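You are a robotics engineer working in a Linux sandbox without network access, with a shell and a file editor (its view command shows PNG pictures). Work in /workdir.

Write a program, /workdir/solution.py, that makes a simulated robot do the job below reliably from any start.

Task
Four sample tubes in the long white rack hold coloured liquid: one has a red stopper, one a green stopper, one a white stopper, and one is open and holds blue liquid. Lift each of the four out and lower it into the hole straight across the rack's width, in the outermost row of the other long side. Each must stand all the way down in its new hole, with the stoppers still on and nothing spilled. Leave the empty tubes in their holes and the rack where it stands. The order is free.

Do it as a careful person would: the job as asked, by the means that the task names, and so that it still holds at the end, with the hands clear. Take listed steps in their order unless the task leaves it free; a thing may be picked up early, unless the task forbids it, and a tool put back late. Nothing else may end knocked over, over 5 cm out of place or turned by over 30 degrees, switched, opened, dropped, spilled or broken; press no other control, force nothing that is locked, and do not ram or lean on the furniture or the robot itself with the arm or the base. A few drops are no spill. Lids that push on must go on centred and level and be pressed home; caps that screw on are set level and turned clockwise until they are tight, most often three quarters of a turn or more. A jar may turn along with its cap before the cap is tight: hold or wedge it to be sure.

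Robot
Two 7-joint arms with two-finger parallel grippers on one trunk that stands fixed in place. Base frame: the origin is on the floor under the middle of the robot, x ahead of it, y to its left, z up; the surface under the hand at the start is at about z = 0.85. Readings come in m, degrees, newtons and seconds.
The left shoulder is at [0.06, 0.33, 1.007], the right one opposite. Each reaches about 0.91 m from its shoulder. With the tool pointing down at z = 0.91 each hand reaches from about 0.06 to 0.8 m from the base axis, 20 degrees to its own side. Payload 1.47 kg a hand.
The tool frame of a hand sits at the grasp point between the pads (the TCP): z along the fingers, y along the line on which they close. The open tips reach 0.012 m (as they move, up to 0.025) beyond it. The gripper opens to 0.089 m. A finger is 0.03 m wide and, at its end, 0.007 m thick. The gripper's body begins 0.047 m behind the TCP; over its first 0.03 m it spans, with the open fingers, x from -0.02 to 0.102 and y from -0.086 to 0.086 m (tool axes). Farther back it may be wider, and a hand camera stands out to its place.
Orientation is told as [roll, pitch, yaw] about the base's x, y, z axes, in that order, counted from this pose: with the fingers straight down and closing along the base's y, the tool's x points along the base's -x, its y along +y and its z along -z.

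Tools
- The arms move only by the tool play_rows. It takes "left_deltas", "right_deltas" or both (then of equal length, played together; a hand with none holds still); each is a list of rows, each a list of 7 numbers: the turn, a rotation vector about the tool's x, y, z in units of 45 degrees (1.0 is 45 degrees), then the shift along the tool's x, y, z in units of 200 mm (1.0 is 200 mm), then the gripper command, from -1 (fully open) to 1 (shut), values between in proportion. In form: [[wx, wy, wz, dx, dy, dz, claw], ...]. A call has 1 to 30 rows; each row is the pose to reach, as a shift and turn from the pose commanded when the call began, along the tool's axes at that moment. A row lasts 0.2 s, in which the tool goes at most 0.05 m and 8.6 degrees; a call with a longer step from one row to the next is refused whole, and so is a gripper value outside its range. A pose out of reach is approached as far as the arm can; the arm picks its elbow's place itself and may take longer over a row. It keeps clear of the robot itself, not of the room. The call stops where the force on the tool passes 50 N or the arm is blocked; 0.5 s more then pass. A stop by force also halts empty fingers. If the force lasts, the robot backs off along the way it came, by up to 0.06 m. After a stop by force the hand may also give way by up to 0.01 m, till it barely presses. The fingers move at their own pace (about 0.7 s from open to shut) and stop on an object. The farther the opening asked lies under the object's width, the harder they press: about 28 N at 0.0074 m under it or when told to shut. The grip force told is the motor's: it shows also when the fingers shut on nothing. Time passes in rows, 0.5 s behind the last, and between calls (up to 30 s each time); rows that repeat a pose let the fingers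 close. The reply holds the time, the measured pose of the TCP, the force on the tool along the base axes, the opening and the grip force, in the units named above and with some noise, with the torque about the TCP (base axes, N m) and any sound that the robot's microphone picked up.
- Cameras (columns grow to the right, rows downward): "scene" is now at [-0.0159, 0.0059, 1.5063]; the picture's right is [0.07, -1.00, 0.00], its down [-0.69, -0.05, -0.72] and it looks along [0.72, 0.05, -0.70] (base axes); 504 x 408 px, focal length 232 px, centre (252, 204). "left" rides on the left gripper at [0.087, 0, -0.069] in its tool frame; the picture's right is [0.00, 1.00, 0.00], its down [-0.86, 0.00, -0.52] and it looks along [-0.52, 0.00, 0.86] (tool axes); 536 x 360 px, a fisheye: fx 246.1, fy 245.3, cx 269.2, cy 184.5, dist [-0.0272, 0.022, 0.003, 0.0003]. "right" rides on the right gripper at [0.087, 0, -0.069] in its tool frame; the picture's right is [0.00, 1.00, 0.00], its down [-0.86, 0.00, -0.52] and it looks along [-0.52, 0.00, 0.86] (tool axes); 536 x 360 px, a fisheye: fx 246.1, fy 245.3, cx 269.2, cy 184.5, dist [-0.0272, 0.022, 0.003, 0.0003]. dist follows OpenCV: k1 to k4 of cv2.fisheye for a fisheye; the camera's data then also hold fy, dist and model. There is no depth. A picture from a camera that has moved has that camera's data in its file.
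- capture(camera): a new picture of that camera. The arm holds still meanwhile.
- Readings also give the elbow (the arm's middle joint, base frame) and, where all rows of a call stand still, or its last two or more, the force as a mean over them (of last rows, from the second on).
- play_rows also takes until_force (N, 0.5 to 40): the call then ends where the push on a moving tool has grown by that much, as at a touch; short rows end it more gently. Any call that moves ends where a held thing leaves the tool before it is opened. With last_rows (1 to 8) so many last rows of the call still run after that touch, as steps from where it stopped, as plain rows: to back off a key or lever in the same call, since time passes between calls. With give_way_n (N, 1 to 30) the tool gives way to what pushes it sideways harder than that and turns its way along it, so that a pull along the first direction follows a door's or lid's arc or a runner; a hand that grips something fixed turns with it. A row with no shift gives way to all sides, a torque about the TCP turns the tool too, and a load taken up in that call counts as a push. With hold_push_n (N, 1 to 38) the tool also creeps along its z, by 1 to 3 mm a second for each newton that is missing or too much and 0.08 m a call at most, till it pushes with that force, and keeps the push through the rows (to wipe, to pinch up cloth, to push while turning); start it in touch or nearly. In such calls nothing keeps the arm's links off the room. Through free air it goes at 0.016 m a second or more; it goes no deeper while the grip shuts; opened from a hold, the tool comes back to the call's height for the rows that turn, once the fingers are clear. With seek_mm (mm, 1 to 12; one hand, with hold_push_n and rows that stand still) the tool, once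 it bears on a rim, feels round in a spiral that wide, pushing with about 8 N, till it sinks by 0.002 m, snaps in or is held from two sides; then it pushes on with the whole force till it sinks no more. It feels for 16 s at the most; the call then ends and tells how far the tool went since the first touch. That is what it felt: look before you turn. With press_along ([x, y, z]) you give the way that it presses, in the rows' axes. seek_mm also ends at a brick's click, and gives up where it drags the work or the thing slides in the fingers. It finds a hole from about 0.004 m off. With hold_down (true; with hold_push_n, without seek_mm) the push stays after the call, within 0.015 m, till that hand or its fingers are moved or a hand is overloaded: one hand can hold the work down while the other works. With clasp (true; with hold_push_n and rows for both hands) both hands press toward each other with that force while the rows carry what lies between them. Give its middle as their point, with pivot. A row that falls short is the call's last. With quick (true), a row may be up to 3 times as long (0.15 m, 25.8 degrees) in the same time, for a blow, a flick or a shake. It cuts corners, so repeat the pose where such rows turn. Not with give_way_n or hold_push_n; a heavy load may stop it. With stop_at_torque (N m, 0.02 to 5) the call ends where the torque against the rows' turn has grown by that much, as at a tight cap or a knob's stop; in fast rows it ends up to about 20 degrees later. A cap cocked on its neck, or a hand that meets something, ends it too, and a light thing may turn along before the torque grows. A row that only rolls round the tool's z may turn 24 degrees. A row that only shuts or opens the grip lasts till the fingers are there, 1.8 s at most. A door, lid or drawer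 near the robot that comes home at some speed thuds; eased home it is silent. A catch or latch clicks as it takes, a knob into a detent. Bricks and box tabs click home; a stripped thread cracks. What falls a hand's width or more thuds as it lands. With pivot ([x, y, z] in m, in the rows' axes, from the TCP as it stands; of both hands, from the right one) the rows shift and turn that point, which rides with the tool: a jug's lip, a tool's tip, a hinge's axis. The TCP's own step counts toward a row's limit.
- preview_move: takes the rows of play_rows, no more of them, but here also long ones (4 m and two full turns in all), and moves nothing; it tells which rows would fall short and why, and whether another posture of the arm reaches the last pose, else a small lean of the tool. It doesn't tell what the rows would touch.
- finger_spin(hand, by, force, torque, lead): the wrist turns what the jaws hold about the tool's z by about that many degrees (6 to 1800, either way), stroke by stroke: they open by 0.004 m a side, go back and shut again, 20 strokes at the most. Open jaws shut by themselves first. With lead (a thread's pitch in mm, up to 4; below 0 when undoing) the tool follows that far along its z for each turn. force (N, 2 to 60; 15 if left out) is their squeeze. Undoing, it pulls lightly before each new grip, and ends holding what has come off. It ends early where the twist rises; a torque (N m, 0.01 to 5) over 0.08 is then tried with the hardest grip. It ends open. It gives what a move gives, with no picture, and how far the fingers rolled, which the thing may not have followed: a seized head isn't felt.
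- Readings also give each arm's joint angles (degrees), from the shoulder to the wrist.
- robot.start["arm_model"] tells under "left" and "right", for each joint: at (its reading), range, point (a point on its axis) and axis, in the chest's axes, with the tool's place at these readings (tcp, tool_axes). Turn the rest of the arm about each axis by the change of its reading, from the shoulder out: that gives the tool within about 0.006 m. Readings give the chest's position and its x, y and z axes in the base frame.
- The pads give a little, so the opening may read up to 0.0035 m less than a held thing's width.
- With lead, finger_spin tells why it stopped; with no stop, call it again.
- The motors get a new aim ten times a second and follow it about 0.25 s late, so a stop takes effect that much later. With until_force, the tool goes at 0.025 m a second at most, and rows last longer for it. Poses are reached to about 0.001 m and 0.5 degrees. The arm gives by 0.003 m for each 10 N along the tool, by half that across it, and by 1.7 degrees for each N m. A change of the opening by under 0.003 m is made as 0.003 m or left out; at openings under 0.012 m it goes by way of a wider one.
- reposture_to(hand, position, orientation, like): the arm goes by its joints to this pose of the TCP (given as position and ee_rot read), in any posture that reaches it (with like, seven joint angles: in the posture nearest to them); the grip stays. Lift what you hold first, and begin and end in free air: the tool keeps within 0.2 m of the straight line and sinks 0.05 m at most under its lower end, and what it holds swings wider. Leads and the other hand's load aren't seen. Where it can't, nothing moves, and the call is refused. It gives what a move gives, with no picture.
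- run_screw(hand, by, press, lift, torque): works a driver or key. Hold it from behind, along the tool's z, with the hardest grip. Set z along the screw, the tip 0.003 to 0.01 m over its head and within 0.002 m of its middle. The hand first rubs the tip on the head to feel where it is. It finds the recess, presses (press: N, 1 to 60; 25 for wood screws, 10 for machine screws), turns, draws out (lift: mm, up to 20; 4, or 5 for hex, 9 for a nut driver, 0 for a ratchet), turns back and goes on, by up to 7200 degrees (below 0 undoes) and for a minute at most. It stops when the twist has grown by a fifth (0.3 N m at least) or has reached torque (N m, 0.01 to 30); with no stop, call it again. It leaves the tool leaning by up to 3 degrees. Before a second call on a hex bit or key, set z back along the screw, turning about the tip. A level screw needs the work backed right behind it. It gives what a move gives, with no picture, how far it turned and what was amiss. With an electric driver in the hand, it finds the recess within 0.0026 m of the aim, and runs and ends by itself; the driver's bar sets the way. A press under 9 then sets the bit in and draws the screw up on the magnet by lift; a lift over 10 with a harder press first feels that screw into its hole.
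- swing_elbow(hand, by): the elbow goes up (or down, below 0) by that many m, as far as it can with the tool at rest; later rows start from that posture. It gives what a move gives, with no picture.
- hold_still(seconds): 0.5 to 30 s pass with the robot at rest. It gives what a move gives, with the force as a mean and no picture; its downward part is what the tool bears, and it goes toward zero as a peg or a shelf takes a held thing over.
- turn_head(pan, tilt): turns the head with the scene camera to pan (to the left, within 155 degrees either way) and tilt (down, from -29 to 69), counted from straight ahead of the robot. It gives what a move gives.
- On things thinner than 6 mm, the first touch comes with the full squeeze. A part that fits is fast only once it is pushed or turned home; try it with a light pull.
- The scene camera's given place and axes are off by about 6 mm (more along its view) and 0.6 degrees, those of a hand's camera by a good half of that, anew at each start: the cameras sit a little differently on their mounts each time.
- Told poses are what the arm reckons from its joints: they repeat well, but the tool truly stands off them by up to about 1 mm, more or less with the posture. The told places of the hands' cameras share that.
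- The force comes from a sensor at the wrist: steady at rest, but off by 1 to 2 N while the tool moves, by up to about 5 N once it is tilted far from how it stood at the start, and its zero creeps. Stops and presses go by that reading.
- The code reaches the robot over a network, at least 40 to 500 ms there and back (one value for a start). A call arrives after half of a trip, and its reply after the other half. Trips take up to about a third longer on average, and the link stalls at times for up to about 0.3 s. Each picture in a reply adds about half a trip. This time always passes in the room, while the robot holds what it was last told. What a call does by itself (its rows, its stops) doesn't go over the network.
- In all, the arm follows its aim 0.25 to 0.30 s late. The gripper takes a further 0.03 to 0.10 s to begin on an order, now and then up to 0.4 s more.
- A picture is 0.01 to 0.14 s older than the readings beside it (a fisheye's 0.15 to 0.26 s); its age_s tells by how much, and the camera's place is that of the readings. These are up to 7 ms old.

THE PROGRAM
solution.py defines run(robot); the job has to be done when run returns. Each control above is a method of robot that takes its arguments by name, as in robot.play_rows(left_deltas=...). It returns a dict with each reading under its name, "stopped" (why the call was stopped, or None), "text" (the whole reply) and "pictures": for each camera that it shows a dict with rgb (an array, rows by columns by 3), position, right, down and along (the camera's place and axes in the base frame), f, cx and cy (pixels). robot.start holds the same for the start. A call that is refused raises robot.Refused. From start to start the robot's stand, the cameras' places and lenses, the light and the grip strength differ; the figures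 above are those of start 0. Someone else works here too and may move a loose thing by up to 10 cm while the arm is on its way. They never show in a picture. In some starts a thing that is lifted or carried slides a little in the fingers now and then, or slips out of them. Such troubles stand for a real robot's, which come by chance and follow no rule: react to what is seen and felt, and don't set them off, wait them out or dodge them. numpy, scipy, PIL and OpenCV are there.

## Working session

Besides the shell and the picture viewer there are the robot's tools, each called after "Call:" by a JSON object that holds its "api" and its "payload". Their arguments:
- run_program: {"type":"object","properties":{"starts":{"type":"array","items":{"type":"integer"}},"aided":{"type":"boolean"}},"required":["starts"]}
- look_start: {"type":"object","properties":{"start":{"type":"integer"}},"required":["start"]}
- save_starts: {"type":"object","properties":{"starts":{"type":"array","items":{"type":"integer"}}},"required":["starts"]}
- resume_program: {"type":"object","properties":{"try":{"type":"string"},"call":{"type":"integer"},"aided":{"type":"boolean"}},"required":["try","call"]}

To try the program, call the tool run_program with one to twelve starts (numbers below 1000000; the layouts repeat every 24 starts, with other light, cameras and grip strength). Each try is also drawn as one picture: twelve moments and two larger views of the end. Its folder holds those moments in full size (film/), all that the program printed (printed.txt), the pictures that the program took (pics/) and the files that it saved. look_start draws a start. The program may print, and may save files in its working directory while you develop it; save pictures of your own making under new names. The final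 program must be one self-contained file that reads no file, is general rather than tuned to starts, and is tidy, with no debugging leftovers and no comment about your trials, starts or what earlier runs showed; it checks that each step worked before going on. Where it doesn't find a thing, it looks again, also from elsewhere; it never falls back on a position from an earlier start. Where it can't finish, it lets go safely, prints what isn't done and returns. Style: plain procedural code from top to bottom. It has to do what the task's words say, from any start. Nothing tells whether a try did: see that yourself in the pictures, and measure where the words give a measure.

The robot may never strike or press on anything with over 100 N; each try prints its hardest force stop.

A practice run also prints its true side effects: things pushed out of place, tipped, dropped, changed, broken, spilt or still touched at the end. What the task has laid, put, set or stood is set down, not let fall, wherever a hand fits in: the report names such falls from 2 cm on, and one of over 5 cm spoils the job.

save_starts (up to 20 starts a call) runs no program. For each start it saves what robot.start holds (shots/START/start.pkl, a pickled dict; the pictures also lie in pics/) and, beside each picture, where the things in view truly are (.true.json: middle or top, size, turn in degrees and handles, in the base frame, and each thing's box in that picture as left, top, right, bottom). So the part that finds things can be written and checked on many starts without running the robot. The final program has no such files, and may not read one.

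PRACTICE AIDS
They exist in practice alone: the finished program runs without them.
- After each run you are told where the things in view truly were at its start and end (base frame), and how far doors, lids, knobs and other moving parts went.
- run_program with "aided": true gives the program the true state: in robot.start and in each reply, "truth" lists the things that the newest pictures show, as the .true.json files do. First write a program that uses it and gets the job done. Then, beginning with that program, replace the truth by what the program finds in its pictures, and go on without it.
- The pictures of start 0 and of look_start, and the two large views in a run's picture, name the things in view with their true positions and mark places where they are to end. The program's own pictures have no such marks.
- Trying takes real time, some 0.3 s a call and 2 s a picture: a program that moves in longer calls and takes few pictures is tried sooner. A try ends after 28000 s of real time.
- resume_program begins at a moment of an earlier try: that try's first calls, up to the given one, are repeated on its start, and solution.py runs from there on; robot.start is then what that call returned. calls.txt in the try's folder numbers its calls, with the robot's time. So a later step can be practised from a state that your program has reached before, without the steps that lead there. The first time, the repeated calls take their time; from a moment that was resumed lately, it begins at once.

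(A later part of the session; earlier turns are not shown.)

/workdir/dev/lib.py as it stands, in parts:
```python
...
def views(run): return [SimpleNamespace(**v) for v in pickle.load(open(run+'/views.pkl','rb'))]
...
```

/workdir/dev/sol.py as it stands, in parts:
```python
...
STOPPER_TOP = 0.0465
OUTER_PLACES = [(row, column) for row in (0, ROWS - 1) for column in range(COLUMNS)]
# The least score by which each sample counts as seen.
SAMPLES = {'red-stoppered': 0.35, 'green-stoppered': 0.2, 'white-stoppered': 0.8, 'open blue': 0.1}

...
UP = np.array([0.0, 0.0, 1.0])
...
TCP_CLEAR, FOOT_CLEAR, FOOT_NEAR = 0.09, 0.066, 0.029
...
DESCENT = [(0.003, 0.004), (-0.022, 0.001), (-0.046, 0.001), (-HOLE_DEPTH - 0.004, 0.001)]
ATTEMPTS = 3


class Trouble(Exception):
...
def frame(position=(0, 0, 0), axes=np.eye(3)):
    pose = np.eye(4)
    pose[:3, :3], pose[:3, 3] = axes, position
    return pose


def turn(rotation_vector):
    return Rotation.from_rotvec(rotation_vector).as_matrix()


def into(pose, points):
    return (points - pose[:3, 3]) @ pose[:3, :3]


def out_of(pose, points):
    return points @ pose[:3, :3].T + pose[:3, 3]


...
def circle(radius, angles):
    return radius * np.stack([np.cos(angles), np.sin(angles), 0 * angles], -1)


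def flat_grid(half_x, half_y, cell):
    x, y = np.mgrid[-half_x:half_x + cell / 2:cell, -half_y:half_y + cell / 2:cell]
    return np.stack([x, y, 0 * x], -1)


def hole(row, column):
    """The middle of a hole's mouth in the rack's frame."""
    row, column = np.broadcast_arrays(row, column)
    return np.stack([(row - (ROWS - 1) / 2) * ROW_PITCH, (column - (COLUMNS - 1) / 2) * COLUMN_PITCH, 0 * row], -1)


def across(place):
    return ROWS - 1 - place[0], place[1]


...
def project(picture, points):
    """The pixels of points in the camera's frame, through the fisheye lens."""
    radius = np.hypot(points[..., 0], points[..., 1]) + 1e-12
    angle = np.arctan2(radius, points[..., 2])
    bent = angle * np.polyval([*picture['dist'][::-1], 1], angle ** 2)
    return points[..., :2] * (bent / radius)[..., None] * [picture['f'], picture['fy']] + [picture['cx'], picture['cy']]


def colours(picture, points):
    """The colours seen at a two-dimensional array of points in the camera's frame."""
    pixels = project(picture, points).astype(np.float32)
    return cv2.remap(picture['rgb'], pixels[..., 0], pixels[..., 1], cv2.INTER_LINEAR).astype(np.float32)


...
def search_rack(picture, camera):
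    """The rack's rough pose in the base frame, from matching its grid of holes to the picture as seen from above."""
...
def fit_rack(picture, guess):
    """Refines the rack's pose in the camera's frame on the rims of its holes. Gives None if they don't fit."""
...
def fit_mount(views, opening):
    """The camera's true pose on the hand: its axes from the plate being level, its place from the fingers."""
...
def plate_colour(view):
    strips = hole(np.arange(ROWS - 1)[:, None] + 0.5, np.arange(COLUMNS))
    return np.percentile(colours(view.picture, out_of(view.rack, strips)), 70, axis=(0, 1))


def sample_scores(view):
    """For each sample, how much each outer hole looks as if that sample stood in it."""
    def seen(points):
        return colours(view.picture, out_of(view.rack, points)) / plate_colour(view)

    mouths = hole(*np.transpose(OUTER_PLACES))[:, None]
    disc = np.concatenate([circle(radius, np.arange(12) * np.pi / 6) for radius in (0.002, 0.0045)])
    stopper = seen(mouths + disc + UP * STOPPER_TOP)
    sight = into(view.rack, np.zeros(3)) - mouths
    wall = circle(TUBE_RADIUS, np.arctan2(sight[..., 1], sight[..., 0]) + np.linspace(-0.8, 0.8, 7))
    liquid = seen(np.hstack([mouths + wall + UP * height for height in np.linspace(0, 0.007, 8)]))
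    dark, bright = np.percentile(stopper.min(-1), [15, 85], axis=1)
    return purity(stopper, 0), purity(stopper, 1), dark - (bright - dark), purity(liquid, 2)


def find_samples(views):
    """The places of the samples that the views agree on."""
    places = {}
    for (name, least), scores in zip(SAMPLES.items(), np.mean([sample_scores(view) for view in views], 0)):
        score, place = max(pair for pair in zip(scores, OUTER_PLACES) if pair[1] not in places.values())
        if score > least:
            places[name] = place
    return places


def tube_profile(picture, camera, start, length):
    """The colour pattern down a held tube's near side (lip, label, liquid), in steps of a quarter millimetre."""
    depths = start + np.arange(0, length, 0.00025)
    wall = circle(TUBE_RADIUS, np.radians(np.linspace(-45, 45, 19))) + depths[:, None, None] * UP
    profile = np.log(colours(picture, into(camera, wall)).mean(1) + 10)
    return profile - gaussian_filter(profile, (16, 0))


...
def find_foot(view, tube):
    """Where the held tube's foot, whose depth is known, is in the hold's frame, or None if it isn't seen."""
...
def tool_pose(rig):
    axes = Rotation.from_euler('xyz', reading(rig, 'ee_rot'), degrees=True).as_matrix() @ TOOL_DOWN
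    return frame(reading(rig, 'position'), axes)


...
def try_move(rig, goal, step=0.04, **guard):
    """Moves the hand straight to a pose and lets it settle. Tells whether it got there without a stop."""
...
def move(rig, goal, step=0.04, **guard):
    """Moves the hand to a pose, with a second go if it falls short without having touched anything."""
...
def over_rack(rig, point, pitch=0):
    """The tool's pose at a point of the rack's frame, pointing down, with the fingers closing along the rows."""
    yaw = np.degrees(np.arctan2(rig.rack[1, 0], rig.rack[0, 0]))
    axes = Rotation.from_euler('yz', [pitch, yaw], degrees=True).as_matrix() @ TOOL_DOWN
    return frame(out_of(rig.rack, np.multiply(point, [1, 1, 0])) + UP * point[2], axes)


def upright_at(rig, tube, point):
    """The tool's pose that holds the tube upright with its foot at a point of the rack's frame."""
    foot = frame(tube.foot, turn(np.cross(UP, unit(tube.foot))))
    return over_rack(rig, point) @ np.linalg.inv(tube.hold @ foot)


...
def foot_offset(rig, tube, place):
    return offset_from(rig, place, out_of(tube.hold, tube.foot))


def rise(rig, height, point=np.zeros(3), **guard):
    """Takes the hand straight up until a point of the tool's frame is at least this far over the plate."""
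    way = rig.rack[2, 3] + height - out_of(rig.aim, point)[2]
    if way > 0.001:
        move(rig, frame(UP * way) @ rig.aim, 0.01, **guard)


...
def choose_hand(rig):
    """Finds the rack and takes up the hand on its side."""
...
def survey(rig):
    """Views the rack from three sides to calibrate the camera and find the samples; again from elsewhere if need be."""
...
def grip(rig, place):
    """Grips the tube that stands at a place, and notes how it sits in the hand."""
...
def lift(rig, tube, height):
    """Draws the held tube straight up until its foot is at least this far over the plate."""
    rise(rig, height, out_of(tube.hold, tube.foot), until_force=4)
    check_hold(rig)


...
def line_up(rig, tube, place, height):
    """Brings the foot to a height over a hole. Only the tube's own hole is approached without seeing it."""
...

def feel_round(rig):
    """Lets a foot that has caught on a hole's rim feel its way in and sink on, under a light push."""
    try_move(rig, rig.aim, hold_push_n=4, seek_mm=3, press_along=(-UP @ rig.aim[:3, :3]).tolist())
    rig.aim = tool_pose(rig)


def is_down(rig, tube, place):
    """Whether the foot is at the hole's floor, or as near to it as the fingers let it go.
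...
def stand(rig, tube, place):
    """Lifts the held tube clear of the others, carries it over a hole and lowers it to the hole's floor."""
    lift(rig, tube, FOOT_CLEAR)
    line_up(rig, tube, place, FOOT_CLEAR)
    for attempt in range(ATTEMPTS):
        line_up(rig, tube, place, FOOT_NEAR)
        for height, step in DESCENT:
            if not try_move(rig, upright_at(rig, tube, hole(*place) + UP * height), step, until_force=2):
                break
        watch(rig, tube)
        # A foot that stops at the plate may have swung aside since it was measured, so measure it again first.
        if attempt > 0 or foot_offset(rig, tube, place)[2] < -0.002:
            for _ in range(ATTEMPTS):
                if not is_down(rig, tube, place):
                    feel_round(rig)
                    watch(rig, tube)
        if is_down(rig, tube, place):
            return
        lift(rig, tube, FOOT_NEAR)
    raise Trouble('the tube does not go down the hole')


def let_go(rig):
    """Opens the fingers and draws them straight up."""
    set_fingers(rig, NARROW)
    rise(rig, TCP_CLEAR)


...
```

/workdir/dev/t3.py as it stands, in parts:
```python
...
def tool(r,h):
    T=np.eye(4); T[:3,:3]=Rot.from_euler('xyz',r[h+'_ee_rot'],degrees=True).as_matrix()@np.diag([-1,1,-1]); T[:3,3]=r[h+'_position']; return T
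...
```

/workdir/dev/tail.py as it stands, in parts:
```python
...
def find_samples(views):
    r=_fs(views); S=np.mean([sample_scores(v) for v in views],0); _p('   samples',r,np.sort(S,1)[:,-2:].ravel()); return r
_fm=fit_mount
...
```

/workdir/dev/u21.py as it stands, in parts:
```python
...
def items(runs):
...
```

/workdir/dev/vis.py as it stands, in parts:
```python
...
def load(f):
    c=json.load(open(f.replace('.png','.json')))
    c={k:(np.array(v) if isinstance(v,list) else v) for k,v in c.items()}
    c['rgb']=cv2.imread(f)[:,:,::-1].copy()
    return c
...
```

```bash
cd /workdir; cat dev/exp12.py; echo ------; grep -h -A2 -B2 "seek_mm" runs/037_*/log.txt runs/038_*/log.txt | grep -E "watch|look|seek" | sed -E "s/'press_along.*\} /} /; s/ J \[.*//" | cut -c1-190 | head -50
```

```text
def play(rig,poses,**g):
    ch=np.linalg.inv(rig.aim)@np.array(poses)
    rows=np.c_[Rotation.from_matrix(ch[:,:3,:3]).as_rotvec(degrees=True)/45,ch[:,:3,3]/0.2,np.full(len(ch),1-2*rig.opening/WIDE)]
    rig.readings=rig.robot.play_rows(**{rig.hand+'_deltas':rows.tolist()},**g); rig.aim=poses[-1]
def scrub(rig,R,pre):
    k=np.arange(27); P=circle(R*np.minimum((k+2)/20,1)[:,None],k*2*np.pi/8)
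    a=rig.aim; play(rig,[frame(p-UP*pre)@a for p in [*P,*np.zeros((3,3))]])
def seek(rig,R,F):
    d=(-UP@rig.aim[:3,:3]).tolist()
    rig.readings=rig.robot.play_rows(**{rig.hand+'_deltas':[[0,0,0,0,0,0,1-2*rig.opening/WIDE]]*3},hold_push_n=F,seek_mm=R,press_along=d); rig.aim=tool_pose(rig)
    _p('seek',rig.readings['stopped'])
CASES=[(0.8,0,0,0),(-0.8,0,0,17),(0,0.9,0,17),(1.5,0,0,17),(-1.5,-0.8,0,0),(0,0,2,17),(0,0,-2,17),(1,0.5,3.5,17),(-1,0,-3.5,0),(2.5,0,1,17)]
def _run(robot):
    rig = SimpleNamespace(robot=robot, readings=robot.start, rack=None, popped=False)
    choose_hand(rig); P=survey(rig)
    for name,method in [('red-stoppered','scrub'),('green-stoppered','seek')]:
        src=P[name]; pl=across(src); tube=grip(rig,src); lift(rig,tube,FOOT_CLEAR); line_up(rig,tube,pl,FOOT_CLEAR)
        for dx,dy,tilt,yaw in CASES:
            line_up(rig,tube,pl,FOOT_NEAR); r0=rig.rack[:3,3].copy(); f0=tube.foot.copy(); t0=rig.readings['t']
            def at(h):
                p=hole(*pl)+[dx/1e3,dy/1e3,h]; F=over_rack(rig,p)
                return F@frame(axes=turn(np.radians([0,tilt,0]))@turn(np.radians([0,0,yaw])))@np.linalg.inv(F)@upright_at(rig,tube,p)
            move(rig,at(0.004),0.005); o=[]
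            for n in range(5):
                for h in (-0.02,-0.044,-0.068):
                    if foot_offset(rig,tube,pl)[2]>h+0.002 and not try_move(rig,at(h),0.001,until_force=2): break
                d=foot_offset(rig,tube,pl)[2]; o.append('%.0f'%(d*1e3))
                if d<-0.06 or n==4: break
                scrub(rig,0.0015,0.0007) if method=='scrub' else seek(rig,2,4)
                d=foot_offset(rig,tube,pl)[2]
                if d<-0.06: o.append('s%.0f'%(d*1e3)); break
            F=reading(rig,'force'); t1=rig.readings['t']
            try: rise(rig,0.005,out_of(tube.hold,tube.foot),until_force=12)
            except Trouble as t: print('lift stop'); rise(rig,0.005,out_of(tube.hold,tube.foot),until_force=20)
            line_up(rig,tube,pl,FOOT_NEAR)
            print(method,(dx,dy,tilt,yaw),*o,'F',F,'%.0fs'%(t1-t0),'rack',((rig.rack[:3,3]-r0)[:2]*1e3).round(1),'foot',((tube.foot-f0)*1e3).round(1))
        stand(rig,tube,pl); let_go(rig)
watch=_watch
------
   look [464.19  -1.3  952.5 ] [-0.04 -0.01  0.07]
   watch True foot [ 1.12  0.15 84.92] slide 0.00 off [ 0.36  0.82 -4.8 ]
move 56.2 right [411.8  29.  983.9] err [ -0.14  -0.48 -59.9 ] [ 0.01 -0.35 -0.03] F [0.29, -0.18, 0.94] w 0.0124 17.7 {'hold_push_n': 4, 'seek_mm': 3, } False 
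   look [464.12  -1.39 952.62] [-0.01  0.12  0.13]
   watch True foot [ 1.12  0.15 84.67] slide -0.25 off [  1.03   0.05 -64.58]
   look [464.13 -51.25 952.89] [-0.05  0.02 -0.  ]
   watch True foot [ 1.27  0.05 85.19] slide 0.00 off [-0.08  0.72 -5.01]
move 155.8 right [ 411.9 -111.6  984.4] err [  0.19   0.37 -60.  ] [ 0.03 -0.25  0.07] F [0.18, 0.19, 0.83] w 0.0124 23.1 {'hold_push_n': 4, 'seek_mm': 3, } False 
   look [464.11 -50.77 952.81] [-0.    0.08  0.04]
   watch True foot [ 1.27  0.05 85.19] slide 0.00 off [  0.84   0.16 -64.78]
   look [463.71  -0.5  952.6 ] [-0.04  0.14  0.08]
   watch True foot [-0.51 -0.56 91.13] slide 0.00 off [-0.63  0.47 -5.08]
move 210.3 right [ 429.1 -108.   993.4] err [ -2.38  -0.77 -60.4 ] [-0.15 -0.32 -0.1 ] F [-0.01, -0.17, 2.34] w 0.0125 23.2 {'hold_push_n': 4, 'seek_mm': 3, } False 
   look [463.05  -2.01 952.71] [-0.14 -0.13 -0.74]
   watch True foot [-0.51 -0.56 90.38] slide -0.75 off [  0.21   0.09 -64.88]
   look [463.61 -50.68 952.57] [-0.04  0.17  0.14]
   watch True foot [ 0.98 -0.04 85.73] slide 0.00 off [  0.03   0.76 -39.32]
move 126.5 right [408.3 -65.1 983.5] err [ -2.76   0.58 -26.9 ] [-0.03 -0.34 -1.08] F [-0.01, -0.61, 3.52] w 0.0125 17.5 {'hold_push_n': 4, 'seek_mm': 3, } False 
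   look [461.28 -51.04 952.41] [-0.06  0.23  0.4 ]
   watch True foot [ 0.98 -0.04 84.48] slide -1.25 off [  0.29   1.05 -64.7 ]
   look [463.76  -0.64 952.89] [ 0.05  0.22 -0.14]
   watch True foot [ 0.76  0.47 85.36] slide 0.00 off [  0.12  -0.17 -39.14]
move 57.4 right [410.3  31.1 985.1] err [ -0.99   1.23 -25.5 ] [-0.48 -0.19 -0.27] F [0.46, 0.02, 2.1] w 0.0117 22.1 {'hold_push_n': 4, 'seek_mm': 3, } False stopped in row 3 (right hand): i
   look [463.52  -0.73 953.09] [0.1  0.21 0.07]
   watch True foot [ 0.76  0.47 85.36] slide 0.00 off [ -0.1    0.3  -64.79]
   look [463.07  -0.5  952.9 ] [-0.06  0.06  0.31]
   watch True foot [ -0.28  -0.72 102.31] slide 10.75 off [ 0.47  0.61 -4.45]
move 206.5 right [ 432.9 -108.8 1006.3] err [  1.92  -1.46 -59.6 ] [0.49 0.35 0.12] F [-0.13, 0.48, 0.94] w 0.0123 18.2 {'hold_push_n': 4, 'seek_mm': 3, } False 
   look [462.91  -0.37 953.06] [-0.01 -0.02  0.44]
   watch True foot [ -0.28  -0.72 102.06] slide 10.50 off [  0.83  -0.54 -63.81]
   look [463.75  49.38 952.58] [-0.02  0.03  0.24]
   watch True foot [ 1.62  0.24 85.04] slide -0.50 off [  0.15  -0.59 -39.17]
move 59.8 left [409.6  78.5 983.9] err [ -1.56  -1.23 -25.7 ] [ 0.42 -0.51  0.03] F [0.06, 0.66, 1.63] w 0.0115 27.5 {'hold_push_n': 4, 'seek_mm': 3, } False stopped in row 3 (left hand): it
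   look [462.62  49.58 952.59] [0.05 0.12 0.6 ]
   watch True foot [ 1.62  0.24 85.04] slide -0.50 off [  0.92  -0.48 -64.78]
   look [463.58  -1.01 952.28] [-0.11  0.12  0.23]
   watch True foot [ 0.88 -0.04 85.47] slide 0.00 off [ 0.45  0.75 -5.14]
move 203.1 right [409.2 -62.2 983.3] err [ -2.21  -0.31 -60.8 ] [-0.03 -0.11 -0.3 ] F [0.5, 0.11, 2.77] w 0.0119 12.0 {'hold_push_n': 4, 'seek_mm': 3, } False 
   look [462.34  -2.47 952.78] [-0.01  0.22 -0.21]
   watch True foot [ 0.88 -0.04 83.72] slide -1.75 off [  0.03   1.01 -64.61]
   look [463.46  -0.05 953.04] [-0.02  0.03  0.27]
   watch True foot [ 0.92 -0.3  85.54] slide 0.00 off [-0.32  0.71 -5.03]
move 167.4 right [410.9 -61.3 985.3] err [ -0.24   0.07 -59.6 ] [-0.03 -0.09  0.01] F [0.38, -0.14, 0.56] w 0.0123 13.1 {'hold_push_n': 4, 'seek_mm': 3, } False 
   look [463.46  -0.38 953.14] [-0.02  0.17  0.31]
   watch True foot [ 0.92 -0.3  85.54] slide 0.00 off [ -0.     0.23 -64.77]
```

```bash
cd /workdir; cat > dev/exp15.py <<'E'

def seek(rig,R):
    try_move(rig, rig.aim, hold_push_n=4, seek_mm=R, press_along=(-UP @ rig.aim[:3, :3]).tolist()); rig.aim=tool_pose(rig)
CASES=[(0.9,0,0,0),(-0.9,0,0,17),(0,0.9,0,17),(0,-0.9,0,0),(0.7,0.7,0,0),(-1.5,-0.8,0,0),(0,0,2,17),(0,0,-2,17),(2,0,1,17)]
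def _run(robot):
    rig = SimpleNamespace(robot=robot, readings=robot.start, rack=None, popped=False)
    choose_hand(rig); P=survey(rig)
    for name,widths in [('red-stoppered',(1,2,3)),('green-stoppered',(3,3,3)),('white-stoppered',(1.5,3,3))]:
        src=P[name]; pl=across(src); tube=grip(rig,src); lift(rig,tube,FOOT_CLEAR); line_up(rig,tube,pl,FOOT_CLEAR); out=[]
        for dx,dy,tilt,yaw in CASES:
            line_up(rig,tube,pl,FOOT_NEAR); r0=out_of(rig.rack,hole(*pl)); f0=tube.foot.copy(); t0=rig.readings['t']
            def at(h):
                p=hole(*pl)+[dx/1e3,dy/1e3,h]; F=over_rack(rig,p)
                return F@frame(axes=turn(np.radians([0,tilt,0]))@turn(np.radians([0,0,yaw])))@np.linalg.inv(F)@upright_at(rig,tube,p)
            move(rig,at(0.004),0.005); o=[]
            for h in (-0.022,-0.046,-0.068):
                if not try_move(rig,at(h),0.001,until_force=2): break
            for R in (*widths,None):
                d=foot_offset(rig,tube,pl)[2]; o.append('%.0f'%(d*1e3))
                if d<-0.061 or R is None: break
                seek(rig,R)
            try: rise(rig,0.005,out_of(tube.hold,tube.foot),until_force=12)
            except Trouble as t: print('lift stop'); rise(rig,0.005,out_of(tube.hold,tube.foot),until_force=20)
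            line_up(rig,tube,pl,FOOT_NEAR)
            out.append('%s r%.1f'%(','.join(o),np.linalg.norm((out_of(rig.rack,hole(*pl))-r0)[:2])*1e3))
        print(widths,' | '.join(out))
        stand(rig,tube,pl); let_go(rig); P=survey(rig)
watch=_watch
E
cat dev/sol.py dev/tail.py dev/exp15.py > solution.py
```

```text
(no output)
```

Call:
{"api": "run_program", "payload": {"starts": [0,2,5], "aided": true}}

```text
start 0: the program crashed; ended at 736 s after 245 calls; force stops 0; side effects: none; picture: runs/042_start0/film.png
truly, at the start (base frame, m): sample tube middle [0.496, -0.057, 0.937], turned -90.0 degrees; white rack front row hole 15 top [0.432, -0.057, 0.887], turned -90.0 degrees; sample tube middle [0.496, -0.011, 0.937], turned -90.0 degrees; white rack front row hole 12 top [0.432, -0.011, 0.887], turned -90.0 degrees; sample tube middle [0.496, 0.035, 0.937], turned -90.0 degrees; white rack front row hole 9 top [0.431, 0.034, 0.887], turned -90.0 degrees; sample tube middle [0.496, 0.081, 0.937], turned -90.0 degrees; white rack front row hole 6 top [0.431, 0.08, 0.887], turned -90.0 degrees; tube stopper middle [0.496, 0.081, 0.989], turned -90.0 degrees; glass test tube middle [0.432, 0.156, 0.937], turned -90.0 degrees; glass test tube middle [0.453, 0.156, 0.937], turned -90.0 degrees; glass test tube middle [0.432, 0.141, 0.937], turned -90.0 degrees; glass test tube middle [0.475, 0.156, 0.937], turned -90.0 degrees; glass test tube middle [0.432, 0.126, 0.937], turned -90.0 degrees; glass test tube middle [0.497, 0.156, 0.937], turned -90.0 degrees; glass test tube middle [0.497, 0.141, 0.937], turned -90.0 degrees
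truly, at the end (base frame, m): sample tube middle [0.492, -0.054, 0.937], turned -92.0 degrees; white rack front row hole 15 top [0.428, -0.053, 0.887], turned -92.0 degrees; sample tube middle [0.493, -0.009, 0.937], turned -92.0 degrees; white rack front row hole 12 top [0.429, -0.007, 0.887], turned -92.0 degrees; sample tube middle [0.431, 0.038, 0.937], turned -78.0 degrees; white rack front row hole 9 top [0.431, 0.039, 0.887], turned -92.0 degrees; sample tube middle [0.432, 0.085, 0.937], turned -109.0 degrees; white rack front row hole 6 top [0.432, 0.084, 0.887], turned -92.0 degrees; tube stopper middle [0.431, 0.038, 0.989], turned -78.0 degrees; tube stopper middle [0.492, -0.008, 0.989], turned -92.0 degrees; tube stopper middle [0.43, 0.086, 0.989], turned -109.0 degrees; white test tube rack middle [0.464, 0.062, 0.908], turned -92.0 degrees; glass test tube middle [0.433, 0.129, 0.937], turned -92.0 degrees; glass test tube middle [0.433, 0.145, 0.937], turned -92.0 degrees; glass test tube middle [0.498, 0.127, 0.937], turned -92.0 degrees; glass test tube middle [0.434, 0.16, 0.937], turned -92.0 degrees
(1, 2, 3) -64 r0.4 | -64 r0.6 | -64 r0.2 | -64 r0.0 | -64 r0.1 | -5,-63 r1.6 | -5,-65 r0.2 | -5,-64 r0.2 | -2,-65 r2.9
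(3, 3, 3) -32,-65 r2.8 | -64 r0.1 | -64 r0.2 | -5,-64 r0.2 | -40,-65 r1.6 | -5,-65 r1.4 | -34,-65 r2.5 | -48,-66 r3.8 | -5,-40,-65 r1.1
Traceback (most recent call last):
  File "solution.py", line 659, in run
    try: _run(robot)
         ~~~~^^^^^^^
  File "solution.py", line 669, in _run
    src=P[name]; pl=across(src); tube=grip(rig,src); lift(rig,tube,FOOT_CLEAR); line_up(rig,tube,pl,FOOT_CLEAR); out=[]
        ~^^^^^^
KeyError: 'white-stoppered'

start 2: the program ran to its end; ended at 945 s after 332 calls; force stops 0; side effects: none; picture: runs/042_start2/film.png
truly, at the start (base frame, m): sample tube middle [0.496, -0.107, 0.937], turned -90.0 degrees; white rack front row hole 15 top [0.432, -0.107, 0.887], turned -90.0 degrees; sample tube middle [0.496, -0.061, 0.937], turned -90.0 degrees; white rack front row hole 12 top [0.432, -0.061, 0.887], turned -90.0 degrees; sample tube middle [0.496, -0.015, 0.937], turned -90.0 degrees; white rack front row hole 9 top [0.431, -0.016, 0.887], turned -90.0 degrees; sample tube middle [0.496, 0.031, 0.937], turned -90.0 degrees; white rack front row hole 6 top [0.431, 0.03, 0.887], turned -90.0 degrees; tube stopper middle [0.496, 0.031, 0.989], turned -90.0 degrees; glass test tube middle [0.432, 0.106, 0.937], turned -90.0 degrees; glass test tube middle [0.432, 0.091, 0.937], turned -90.0 degrees; glass test tube middle [0.432, 0.076, 0.937], turned -90.0 degrees; glass test tube middle [0.453, 0.106, 0.937], turned -90.0 degrees; tube stopper middle [0.496, -0.014, 0.989], turned -90.0 degrees; glass test tube middle [0.475, 0.106, 0.937], turned -90.0 degrees; glass test tube middle [0.497, 0.106, 0.937], turned -90.0 degrees
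truly, at the end (base frame, m): sample tube middle [0.503, -0.108, 0.937], turned -88.0 degrees; white rack front row hole 15 top [0.439, -0.109, 0.887], turned -88.0 degrees; sample tube middle [0.437, -0.064, 0.937], turned -70.0 degrees; white rack front row hole 12 top [0.437, -0.064, 0.887], turned -88.0 degrees; sample tube middle [0.435, -0.018, 0.937], turned -102.0 degrees; white rack front row hole 9 top [0.436, -0.018, 0.887], turned -88.0 degrees; sample tube middle [0.435, 0.027, 0.937], turned -88.0 degrees; white rack front row hole 6 top [0.434, 0.027, 0.887], turned -88.0 degrees; tube stopper middle [0.436, -0.065, 0.989], turned -70.0 degrees; tube stopper middle [0.435, -0.017, 0.989], turned -102.0 degrees; tube stopper middle [0.436, 0.026, 0.989], turned -88.0 degrees; white test tube rack middle [0.467, 0.007, 0.908], turned -88.0 degrees; glass test tube middle [0.434, 0.073, 0.937], turned -88.0 degrees; glass test tube middle [0.499, 0.075, 0.937], turned -88.0 degrees; glass test tube middle [0.433, 0.088, 0.937], turned -88.0 degrees; glass test tube middle [0.498, 0.09, 0.937], turned -88.0 degrees
(1, 2, 3) -64 r0.1 | -4,-64 r0.3 | -5,-64 r0.1 | -64 r0.1 | -5,-64 r0.2 | -46,-65 r0.5 | -4,-64 r0.9 | -5,-40,-65 r2.6 | -0,-62 r1.7
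(3, 3, 3) -64 r0.2 | -5,-65 r0.3 | -64 r0.2 | -5,-63 r0.2 | -65 r0.3 | -64 r0.1 | -5,-65 r1.8 | -34,-65 r0.3 | -1,-61 r1.6
(1.5, 3, 3) -5,-66 r1.5 | -5,-64 r0.5 | -65 r0.3 | -64 r0.6 | -5,-65 r0.2 | -64 r0.4 | -46,-65 r3.0 | -39,-65 r2.1 | 0,-61 r1.0

start 5: the program crashed; ended at 746 s after 246 calls; force stops 0; side effects: none; picture: runs/042_start5/film.png
truly, at the start (base frame, m): sample tube middle [0.496, -0.107, 0.937], turned -90.0 degrees; white rack front row hole 15 top [0.432, -0.107, 0.887], turned -90.0 degrees; sample tube middle [0.496, -0.061, 0.937], turned -90.0 degrees; white rack front row hole 12 top [0.432, -0.061, 0.887], turned -90.0 degrees; sample tube middle [0.496, -0.015, 0.937], turned -90.0 degrees; white rack front row hole 9 top [0.431, -0.016, 0.887], turned -90.0 degrees; sample tube middle [0.496, 0.031, 0.937], turned -90.0 degrees; white rack front row hole 6 top [0.431, 0.03, 0.887], turned -90.0 degrees; glass test tube middle [0.432, 0.106, 0.937], turned -90.0 degrees; glass test tube middle [0.432, 0.091, 0.937], turned -90.0 degrees; glass test tube middle [0.453, 0.106, 0.937], turned -90.0 degrees; glass test tube middle [0.432, 0.076, 0.937], turned -90.0 degrees; glass test tube middle [0.475, 0.106, 0.937], turned -90.0 degrees; tube stopper middle [0.496, 0.031, 0.989], turned -90.0 degrees; glass test tube middle [0.497, 0.106, 0.937], turned -90.0 degrees; glass test tube middle [0.497, 0.091, 0.937], turned -90.0 degrees
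truly, at the end (base frame, m): sample tube middle [0.501, -0.106, 0.937], turned -89.0 degrees; white rack front row hole 15 top [0.436, -0.107, 0.887], turned -89.0 degrees; sample tube middle [0.5, -0.06, 0.937], turned -89.0 degrees; white rack front row hole 12 top [0.436, -0.062, 0.887], turned -89.0 degrees; sample tube middle [0.434, -0.015, 0.937], turned -71.0 degrees; white rack front row hole 9 top [0.435, -0.016, 0.887], turned -89.0 degrees; sample tube middle [0.434, 0.029, 0.937], turned -89.0 degrees; white rack front row hole 6 top [0.435, 0.03, 0.887], turned -89.0 degrees; tube stopper middle [0.434, -0.014, 0.989], turned -71.0 degrees; tube stopper middle [0.498, -0.06, 0.989], turned -89.0 degrees; tube stopper middle [0.433, 0.028, 0.989], turned -89.0 degrees; white test tube rack middle [0.467, 0.009, 0.908], turned -89.0 degrees; glass test tube middle [0.434, 0.075, 0.937], turned -90.0 degrees; glass test tube middle [0.433, 0.09, 0.937], turned -90.0 degrees; glass test tube middle [0.498, 0.076, 0.937], turned -90.0 degrees; glass test tube middle [0.433, 0.105, 0.937], turned -89.0 degrees
(1, 2, 3) -64 r0.2 | -4,-64 r0.6 | -64 r0.2 | -5,-65 r0.2 | -3,-64 r0.3 | -64 r0.3 | -35,-64 r1.1 | -39,-64 r1.3 | 1,-37,-64 r2.2
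(3, 3, 3) -34,-65 r1.3 | -5,-39,-64 r0.7 | -65 r0.1 | -5,-65 r0.3 | -5,-65 r0.4 | -65 r0.6 | -37,-65 r2.3 | -53,-66 r2.9 | -3,-36,-66 r2.6
Traceback (most recent call last):
  File "solution.py", line 659, in run
    try: _run(robot)
         ~~~~^^^^^^^
  File "solution.py", line 669, in _run
    src=P[name]; pl=across(src); tube=grip(rig,src); lift(rig,tube,FOOT_CLEAR); line_up(rig,tube,pl,FOOT_CLEAR); out=[]
        ~^^^^^^
KeyError: 'white-stoppered'
```

```bash
cd /workdir; for d in runs/042_*; do echo $d; grep -E "samples|mount None|nolook" $d/log.txt | cut -c1-200; done; echo; grep -h "samples" runs/037_*/log.txt runs/038_*/log.txt | sed -E 's/.*\} \[//; s/\]//' | python3 -c "
import sys,numpy as np
A=np.array([[float(x) for x in l.split()] for l in sys.stdin]); np.set_printoptions(precision=2,suppress=True); print(A.shape); print(np.percentile(A,[0,2,50,98,100],axis=0))"
```

```text
runs/042_start0
   samples {'red-stoppered': (3, 9), 'green-stoppered': (3, 6), 'white-stoppered': (3, 3), 'open blue': (3, 0)} [0.11 0.55 0.   0.34 0.72 1.05 0.02 0.26]
   samples {'red-stoppered': (0, 9), 'green-stoppered': (3, 6), 'white-stoppered': (3, 3), 'open blue': (3, 0)} [0.11 0.56 0.   0.34 0.77 1.07 0.02 0.28]
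   samples {'red-stoppered': (0, 9), 'green-stoppered': (0, 6), 'open blue': (3, 0)} [ 0.11  0.56 -0.    0.36  0.76  0.76  0.02  0.22]
   samples {'red-stoppered': (0, 9), 'green-stoppered': (0, 6), 'open blue': (3, 0)} [ 0.09  0.55 -0.    0.35  0.67  0.7   0.02  0.23]
   samples {'red-stoppered': (0, 9), 'green-stoppered': (0, 6), 'open blue': (3, 0)} [ 0.1   0.56 -0.    0.35  0.69  0.72  0.02  0.2 ]
runs/042_start2
   samples {'red-stoppered': (3, 9), 'green-stoppered': (3, 6), 'white-stoppered': (3, 3), 'open blue': (3, 0)} [0.11 0.55 0.01 0.34 0.73 1.03 0.02 0.28]
   samples {'red-stoppered': (0, 9), 'green-stoppered': (3, 6), 'white-stoppered': (3, 3), 'open blue': (3, 0)} [0.11 0.57 0.01 0.34 0.79 1.07 0.01 0.32]
   samples {'red-stoppered': (0, 9), 'green-stoppered': (0, 6), 'white-stoppered': (3, 3), 'open blue': (3, 0)} [0.11 0.57 0.   0.36 0.8  1.08 0.02 0.32]
   samples {'red-stoppered': (0, 9), 'green-stoppered': (0, 6), 'white-stoppered': (0, 3), 'open blue': (3, 0)} [0.11 0.57 0.   0.36 0.77 0.98 0.02 0.31]
runs/042_start5
   samples {'red-stoppered': (3, 9), 'green-stoppered': (3, 6), 'white-stoppered': (3, 3), 'open blue': (3, 0)} [0.11 0.55 0.   0.34 0.71 1.02 0.02 0.29]
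   samples {'red-stoppered': (0, 9), 'green-stoppered': (3, 6), 'white-stoppered': (3, 3), 'open blue': (3, 0)} [ 0.11  0.57 -0.    0.34  0.75  0.88  0.03  0.27]
   samples {'red-stoppered': (0, 9), 'green-stoppered': (0, 6), 'open blue': (3, 0)} [0.1  0.57 0.   0.36 0.69 0.74 0.02 0.25]
   samples {'red-stoppered': (0, 9), 'green-stoppered': (0, 6), 'open blue': (3, 0)} [0.04 0.55 0.   0.34 0.67 0.68 0.02 0.26]
   samples {'red-stoppered': (0, 9), 'green-stoppered': (0, 6), 'open blue': (3, 0)} [ 0.09  0.56 -0.    0.34  0.7   0.73  0.02  0.23]

(120, 8)
[[0.1  0.54 0.   0.32 0.65 0.87 0.01 0.18]
 [0.1  0.54 0.   0.32 0.65 0.94 0.01 0.21]
 [0.11 0.57 0.   0.35 0.74 1.03 0.02 0.3 ]
 [0.12 0.59 0.01 0.37 0.83 1.1  0.04 0.36]
 [0.12 0.59 0.01 0.37 0.86 1.11 0.04 0.36]]
```

```bash
cd /workdir; cat > dev/u26.py <<'E'
import sys,pickle,numpy as np,cv2,importlib.util
from types import SimpleNamespace as NS
sp=importlib.util.spec_from_file_location('sol','/workdir/dev/sol.py'); S=importlib.util.module_from_spec(sp); sp.loader.exec_module(S)
def surveys(run):
    V=[NS(**v) for v in pickle.load(open(run+'/views.pkl','rb'))]
    pitch=[round(float(np.degrees(np.arcsin(v.tool[2,0])))) for v in V]
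    out=[]
    for i in range(len(V)-2):
        if abs(pitch[i])<2 and abs(abs(pitch[i+1])-25)<2 and abs(abs(pitch[i+2])-25)<2: out.append(V[i:i+3])
    return out
if __name__=='__main__':
    rows=[]
    for run,k in [('runs/042_start0',0),('runs/042_start0',2),('runs/042_start5',2)]:
        row=[]
        for v in surveys(run)[k]:
            im=cv2.resize(v.picture['rgb'],None,fx=4,fy=4,interpolation=cv2.INTER_CUBIC)
            c=S.hole(3,3)+S.UP*S.STOPPER_TOP
            for p in S.project(v.picture,S.out_of(v.rack,c+S.circle(0.0045,np.arange(12)*np.pi/6))): cv2.circle(im,tuple(((p+.5)*4).astype(int)),1,(255,0,255),-1)
            x,y=((S.project(v.picture,S.out_of(v.rack,c))+.5)*4).astype(int)
            im=cv2.copyMakeBorder(im,200,200,200,200,0)
            row.append(im[y+200-110:y+200+130,x+200-190:x+200+190])
        rows.append(np.hstack(row))
    cv2.imwrite('dev/white.png',np.vstack(rows)[...,::-1])
E
python3 dev/u26.py
```

```text
(no output)
```

View /workdir/dev/white.png

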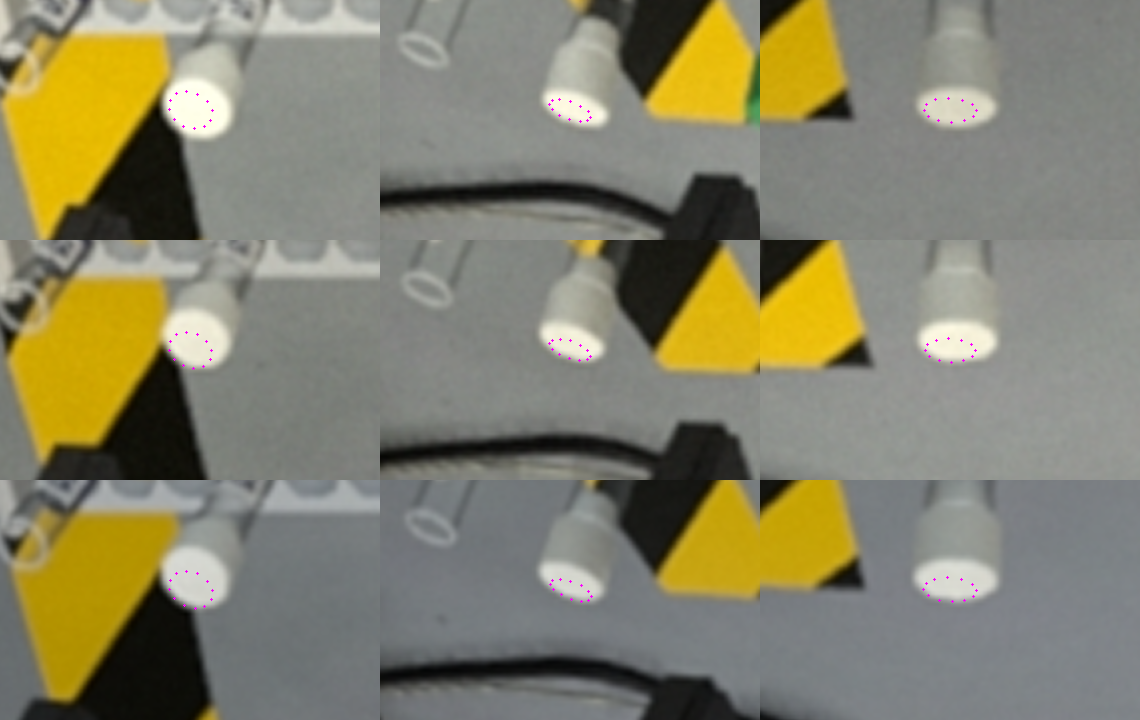

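```bash
cd /workdir; cat > dev/u27.py <<'E'
import sys,glob,os,time,numpy as np
sys.path.insert(0,'/workdir/dev')
from u26 import S,surveys
sys.path.pop(0)
np.set_printoptions(precision=2,suppress=True,linewidth=200)
mouths=S.hole(*np.transpose(S.OUTER_PLACES))
def white(views,radii,half,form,comb):
    leans=S.flat_grid(half,half,0.001).reshape(-1,3)
    disc=np.concatenate([S.circle(r,np.arange(12)*np.pi/6) for r in radii])
    P=(mouths[:,None]+leans).reshape(-1,1,3)+disc+S.UP*S.STOPPER_TOP
    sc=[]
    for v in views:
        c=(S.colours(v.picture,S.out_of(v.rack,P))/S.plate_colour(v)).min(-1)
        d,b=np.percentile(c,[15,85],axis=1)
        sc.append(d-form*(b-d))
    return comb(sc,0).reshape(len(mouths),-1).max(1)
runs=[r for r in sorted(glob.glob('runs/03[0-9]_*')+glob.glob('runs/04*')) if os.path.exists(r+'/views.pkl')]
SV=[(r,s) for r in runs for s in surveys(r)]
print(len(runs),len(SV))
t=[S.OUTER_PLACES.index(p) for p in [(0,3),(3,3)]]
for radii,half,form,comb in [((.002,.0045),0,1,np.mean),((.002,.0045),.003,1,np.mean),((.002,.0045),.003,1,np.min),((.002,.0055),.003,1,np.mean),((.002,.0055),.003,1,np.min),((.002,.005),.003,2,np.mean),((.002,.005),.003,0,np.min)]:
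    A=[];t0=time.time()
    for r,s in SV:
        w=white(s,radii,half,form,comb); k=t[np.argmax(w[t])]; o=np.delete(w,k); A.append((w[k],o.max(),w[k]-o.max(),np.delete(np.arange(30),k)[o.argmax()]))
    A=np.array(A); print(radii,half,form,comb.__name__,'true',np.percentile(A[:,0],[0,1,50]),'false',np.percentile(A[:,1],[50,99,100]),'margin',np.percentile(A[:,2],[0,1,50]),np.bincount(A[:,3].astype(int)).argsort()[::-1][:3],'%.3f s'%((time.time()-t0)/len(SV)), SV[A[:,0].argmin()][0])
E
python3 dev/u27.py
```

```text
50 219
(0.002, 0.0045) 0 1 mean true [0.61 0.7  1.03] false [0.74 0.83 0.86] margin [-0.07 -0.04  0.28] [5 4 8] 0.004 s runs/042_start5
(0.002, 0.0045) 0.003 1 mean true [1.02 1.02 1.07] false [0.84 0.91 0.92] margin [0.15 0.16 0.22] [5 4 9] 0.044 s runs/030_start100
(0.002, 0.0045) 0.003 1 min true [0.87 0.92 1.02] false [0.77 0.84 0.85] margin [0.12 0.14 0.25] [5 8 4] 0.048 s runs/036_start1
(0.002, 0.0055) 0.003 1 mean true [0.95 0.95 1.04] false [0.76 0.82 0.83] margin [0.16 0.17 0.28] [5 4 6] 0.050 s runs/038_start143
(0.002, 0.0055) 0.003 1 min true [0.87 0.91 0.99] false [0.68 0.75 0.75] margin [0.18 0.21 0.32] [5 6 4] 0.047 s runs/036_start1
(0.002, 0.005) 0.003 2 mean true [0.96 0.97 1.04] false [0.68 0.74 0.77] margin [0.24 0.28 0.36] [ 5 26  4] 0.042 s runs/038_start143
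(0.002, 0.005) 0.003 0 min true [0.88 0.93 1.03] false [0.85 0.87 0.88] margin [0.05 0.07 0.19] [5 7 8] 0.040 s runs/036_start1
```

```bash
cd /workdir; cp dev/sol.py dev/sol_v6.py; python3 - <<'E'
p='dev/sol.py'; s=open(p).read()
def rep(a,b):
    global s
    assert s.count(a)==1,a
    s=s.replace(a,b)
rep("'white-stoppered': 0.8,","'white-stoppered': 0.85,")
rep('''def sample_scores(view):
    """For each sample, how much each outer hole looks as if that sample stood in it."""''',
'''def sample_scores(view, lean):
    """For each sample, how much each outer hole looks as if that sample stood in it, its top shifted by a lean."""''')
rep("for radius in (0.002, 0.0045)])","for radius in (0.002, 0.005)])")
rep("seen(mouths + disc + UP * STOPPER_TOP)","seen(mouths + lean + disc + UP * STOPPER_TOP)")
rep("dark - (bright - dark)","dark - 2 * (bright - dark)")
rep('''    """The places of the samples that the views agree on."""
    places = {}
    for (name, least), scores in zip(SAMPLES.items(), np.mean([sample_scores(view) for view in views], 0)):
''','''    """The places of the samples that the views agree on. A tube may lean a little in its hole."""
    leans = flat_grid(0.003, 0.003, 0.001).reshape(-1, 3)
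    table = np.mean([[sample_scores(view, lean) for lean in leans] for view in views], 0).max(0)
    places = {}
    for (name, least), scores in zip(SAMPLES.items(), table):
''')
rep('''def feel_round(rig):
''','''def feel_round(rig, width_mm):
''')
rep("hold_push_n=4, seek_mm=3,","hold_push_n=4, seek_mm=width_mm,")
rep('''            for _ in range(ATTEMPTS):
                if not is_down(rig, tube, place):
                    feel_round(rig)
''','''            for width_mm in SPIRALS:
                if not is_down(rig, tube, place):
                    feel_round(rig, width_mm)
''')
rep('''ATTEMPTS = 3
''','''
# Widths in millimetres of the spirals in which a caught foot feels for its hole. Wide ones drag the rack along.
SPIRALS = (1, 2, 3)

ATTEMPTS = 3
''')
open(p,'w').write(s)
p='dev/tail.py'; s=open(p).read()
rep("S=np.mean([sample_scores(v) for v in views],0);","S=np.mean([[sample_scores(v,l) for l in flat_grid(.003,.003,.001).reshape(-1,3)] for v in views],0).max(0);")
open(p,'w').write(s)
E
awk 'length>120{print FILENAME": "FNR}' dev/sol.py
cat > dev/u28.py <<'E'
import sys,glob,os,time,pickle,numpy as np,cv2
sys.path.insert(0,'/workdir/dev')
from u26 import S,surveys,NS
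sys.path.pop(0)
from multiprocessing import Pool
np.set_printoptions(precision=2,suppress=True,linewidth=200)
cv2.setNumThreads(1)
shares=[]
_fo=S.fit_outline
def fo(*a):
    r=_fo(*a); shares.append(r[1]); return r
S.fit_outline=fo
def one(run):
    o=dict(samp=[],rack=[],mount=[],slide=[],foot=[],t=[])
    L=S.flat_grid(.003,.003,.001).reshape(-1,3)
    for s in surveys(run):
        t0=time.process_time(); T=np.mean([[S.sample_scores(v,l) for l in L] for v in s],0).max(0); o['t'].append(time.process_time()-t0)
        o['samp'].append(np.sort(T,1)[:,-2:].ravel())
        P=S.find_samples(s)
        if [p[1] for p in P.values()]!=[9,6,3,0]: print(run,P)
        S.fit_mount(s,0.0888); o['mount'].append(shares[-1])
    V=[NS(**v) for v in pickle.load(open(run+'/views.pkl','rb'))]
    for v in V:
        S.fit_rack(v.picture,v.rack); o['rack'].append(shares[-1])
        if hasattr(v,'tube'):
            t=NS(**v.tube)
            b=S.tube_profile(t.picture,t.camera,t.lip-0.004,0.032); n=S.tube_profile(v.picture,t.camera,t.lip-0.014,0.072)
            o['slide'].append(cv2.matchTemplate(n,b,cv2.TM_CCOEFF_NORMED).max())
            eye,foot=S.into(v.rack,S.into(t.camera,np.array([t.camera[:3,3],t.foot])))
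            if 0.02<foot[2]<0.04: S.find_foot(v,t); o['foot'].append(shares[-1])
    return o
if __name__=='__main__':
    runs=[r for a in sys.argv[1:] for r in sorted(glob.glob(f'runs/{a}_*')) if os.path.exists(r+'/views.pkl')]
    R=Pool(6).map(one,runs)
    for k in R[0]:
        A=np.array([x for r in R for x in r[k]]); print(k,len(A)); print(np.percentile(A,[0,1,50,100],axis=0))
E
OMP_NUM_THREADS=1 python3 dev/u28.py 037 038 039 041 042
```

```text
samp 151
[[ 0.05  0.53 -0.    0.32  0.62  0.96  0.01  0.18]
 [ 0.1   0.54  0.    0.33  0.63  0.96  0.01  0.2 ]
 [ 0.12  0.57  0.01  0.35  0.68  1.04  0.02  0.29]
 [ 0.21  0.59  0.15  0.38  0.77  1.11  0.04  0.36]]
rack 1350
[0.56 0.62 0.8  0.93]
mount 151
[0.88 0.91 1.   1.  ]
slide 340
[0.83 0.89 0.98 1.  ]
foot 109
[0.82 0.84 0.97 1.  ]
t 151
[0.49 0.52 0.77 0.97]
```

```bash
cd /workdir; cat > dev/u29.py <<'E'
import sys,glob,os,time,pickle,numpy as np,cv2
sys.path.insert(0,'/workdir/dev')
from u28 import S,NS,shares
sys.path.pop(0)
from multiprocessing import Pool
def one(run):
    V=[NS(**v) for v in pickle.load(open(run+'/views.pkl','rb'))]; o=[]; rng=np.random.default_rng(0); bad=[]
    for i,v in enumerate(V):
        S.fit_rack(v.picture,v.rack); o.append((shares[-1],run[5:],i,(S.into(v.rack,np.zeros(3))*1e3).round().tolist(),hasattr(v,'tube')))
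        if i%3==0:
            for mag in (0.008,0.03,0.1):
                a=rng.uniform(0,7); g=v.rack@S.frame([mag*np.cos(a),mag*np.sin(a),0],S.turn([0,0,rng.normal()*mag*4]))
                n=len(shares); r=S.fit_rack(v.picture,g)
                err=None if r is None else np.abs(S.out_of(r,S.hole([0,3],[0,14]))-S.out_of(v.rack,S.hole([0,3],[0,14]))).max()
                bad.append((shares[-1],-1 if err is None else err))
    return o,bad
if __name__=='__main__':
    runs=[r for a in sys.argv[1:] for r in sorted(glob.glob(f'runs/{a}_*')) if os.path.exists(r+'/views.pkl')]
    R=Pool(6).map(one,runs); A=sorted(x for r,_ in R for x in r); B=np.array([x for _,b in R for x in b])
    for a in A[:12]: print('%.2f'%a[0],*a[1:])
    print('accepted right',((B[:,1]>=0)&(B[:,1]<.001)).sum(),'accepted wrong',B[B[:,1]>=.001].round(4).tolist()[:10],'rejected',(B[:,1]<0).sum(),np.percentile(B[B[:,1]<0,0],[50,90,99,100]))
E
OMP_NUM_THREADS=1 python3 dev/u29.py 037 038
```

```text
0.56 038_start142 27 [-164.0, -62.0, 54.0] True
0.56 038_start141 28 [-160.0, -63.0, 50.0] True
0.58 037_start130 27 [-161.0, -61.0, 49.0] True
0.58 038_start138 27 [-163.0, -62.0, 52.0] True
0.58 038_start143 27 [-165.0, -56.0, 52.0] True
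0.60 038_start141 37 [-116.0, -109.0, 110.0] True
0.60 038_start144 27 [-157.0, -58.0, 51.0] True
0.60 038_start135 27 [-159.0, -62.0, 49.0] True
0.61 037_start125 27 [-163.0, -58.0, 56.0] True
0.62 038_start142 36 [-120.0, -108.0, 114.0] True
0.62 037_start130 36 [-119.0, -107.0, 107.0] True
0.62 038_start136 27 [-167.0, -63.0, 55.0] True
accepted right 96 accepted wrong [[0.5944, 0.001]] rejected 911 [0.11 0.22 0.4  0.82]
```

```bash
cd /workdir; cat > dev/u30.py <<'E'
import sys,glob,os,time,pickle,numpy as np,cv2,collections
sys.path.insert(0,'/workdir/dev')
from u28 import S,NS,shares
sys.path.pop(0)
from multiprocessing import Pool
def one(run):
    V=[NS(**v) for v in pickle.load(open(run+'/views.pkl','rb'))]; o=[]
    for i,v in enumerate(V):
        cam=v.tool@S.frame(S.CAMERA_PLACE,S.CAMERA_AXES)
        r=S.fit_rack(v.picture,np.linalg.inv(cam)@S.search_rack(v.picture,cam))
        err=None if r is None else np.abs(S.out_of(r,S.hole([0,3],[0,14]))-S.out_of(v.rack,S.hole([0,3],[0,14]))).max()
        c=S.into(v.rack,np.zeros(3))*1e3
        o.append(((int(round(c[0]/20)*20),int(round(c[2]/20)*20),hasattr(v,'tube')),'none' if r is None else 'ok' if err<.002 else 'WRONG'))
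    return o
if __name__=='__main__':
    runs=[r for a in sys.argv[1:] for r in sorted(glob.glob(f'runs/{a}_*')) if os.path.exists(r+'/views.pkl')][::2]
    C=collections.defaultdict(collections.Counter)
    for o in Pool(6).map(one,runs):
        for k,r in o: C[k][r]+=1
    for k in sorted(C,key=lambda k:(k[2],-k[1])): print(k,dict(C[k]))
E
time OMP_NUM_THREADS=1 python3 dev/u30.py 037 038
```

```text
(-200, 320, False) {'ok': 1}
(-160, 300, False) {'ok': 1}
(-180, 300, False) {'ok': 1}
(-180, 280, False) {'ok': 3}
(-200, 280, False) {'ok': 1}
(-160, 280, False) {'ok': 1}
(-220, 260, False) {'ok': 1}
(-80, 260, False) {'ok': 1}
(-180, 240, False) {'ok': 1}
(-80, 200, False) {'ok': 60}
(-160, 200, False) {'ok': 1}
(-60, 180, False) {'ok': 9}
(-60, 160, False) {'ok': 3}
(-120, 140, False) {'ok': 5}
(-120, 120, False) {'ok': 115}
(-100, 120, False) {'ok': 36}
(-60, 120, False) {'ok': 16}
(-60, 100, False) {'ok': 8}
(-100, 60, False) {'ok': 58}
(-100, 40, False) {'none': 4, 'ok': 10}
(-120, 260, True) {'WRONG': 1}
(-120, 240, True) {'ok': 8, 'WRONG': 4}
(-120, 220, True) {'ok': 1}
(-120, 200, True) {'ok': 11}
(-160, 180, True) {'ok': 36}
(-120, 180, True) {'ok': 2}
(-160, 140, True) {'ok': 36}
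(-120, 120, True) {'ok': 8}
(-160, 120, True) {'ok': 1}
(-120, 100, True) {'ok': 4}
(-160, 80, True) {'ok': 1}
(-160, 60, True) {'ok': 26, 'none': 1}
(-160, 40, True) {'none': 2, 'ok': 7}
real	7m43.540s
user	15m9.380s
sys	0m6.379s
```

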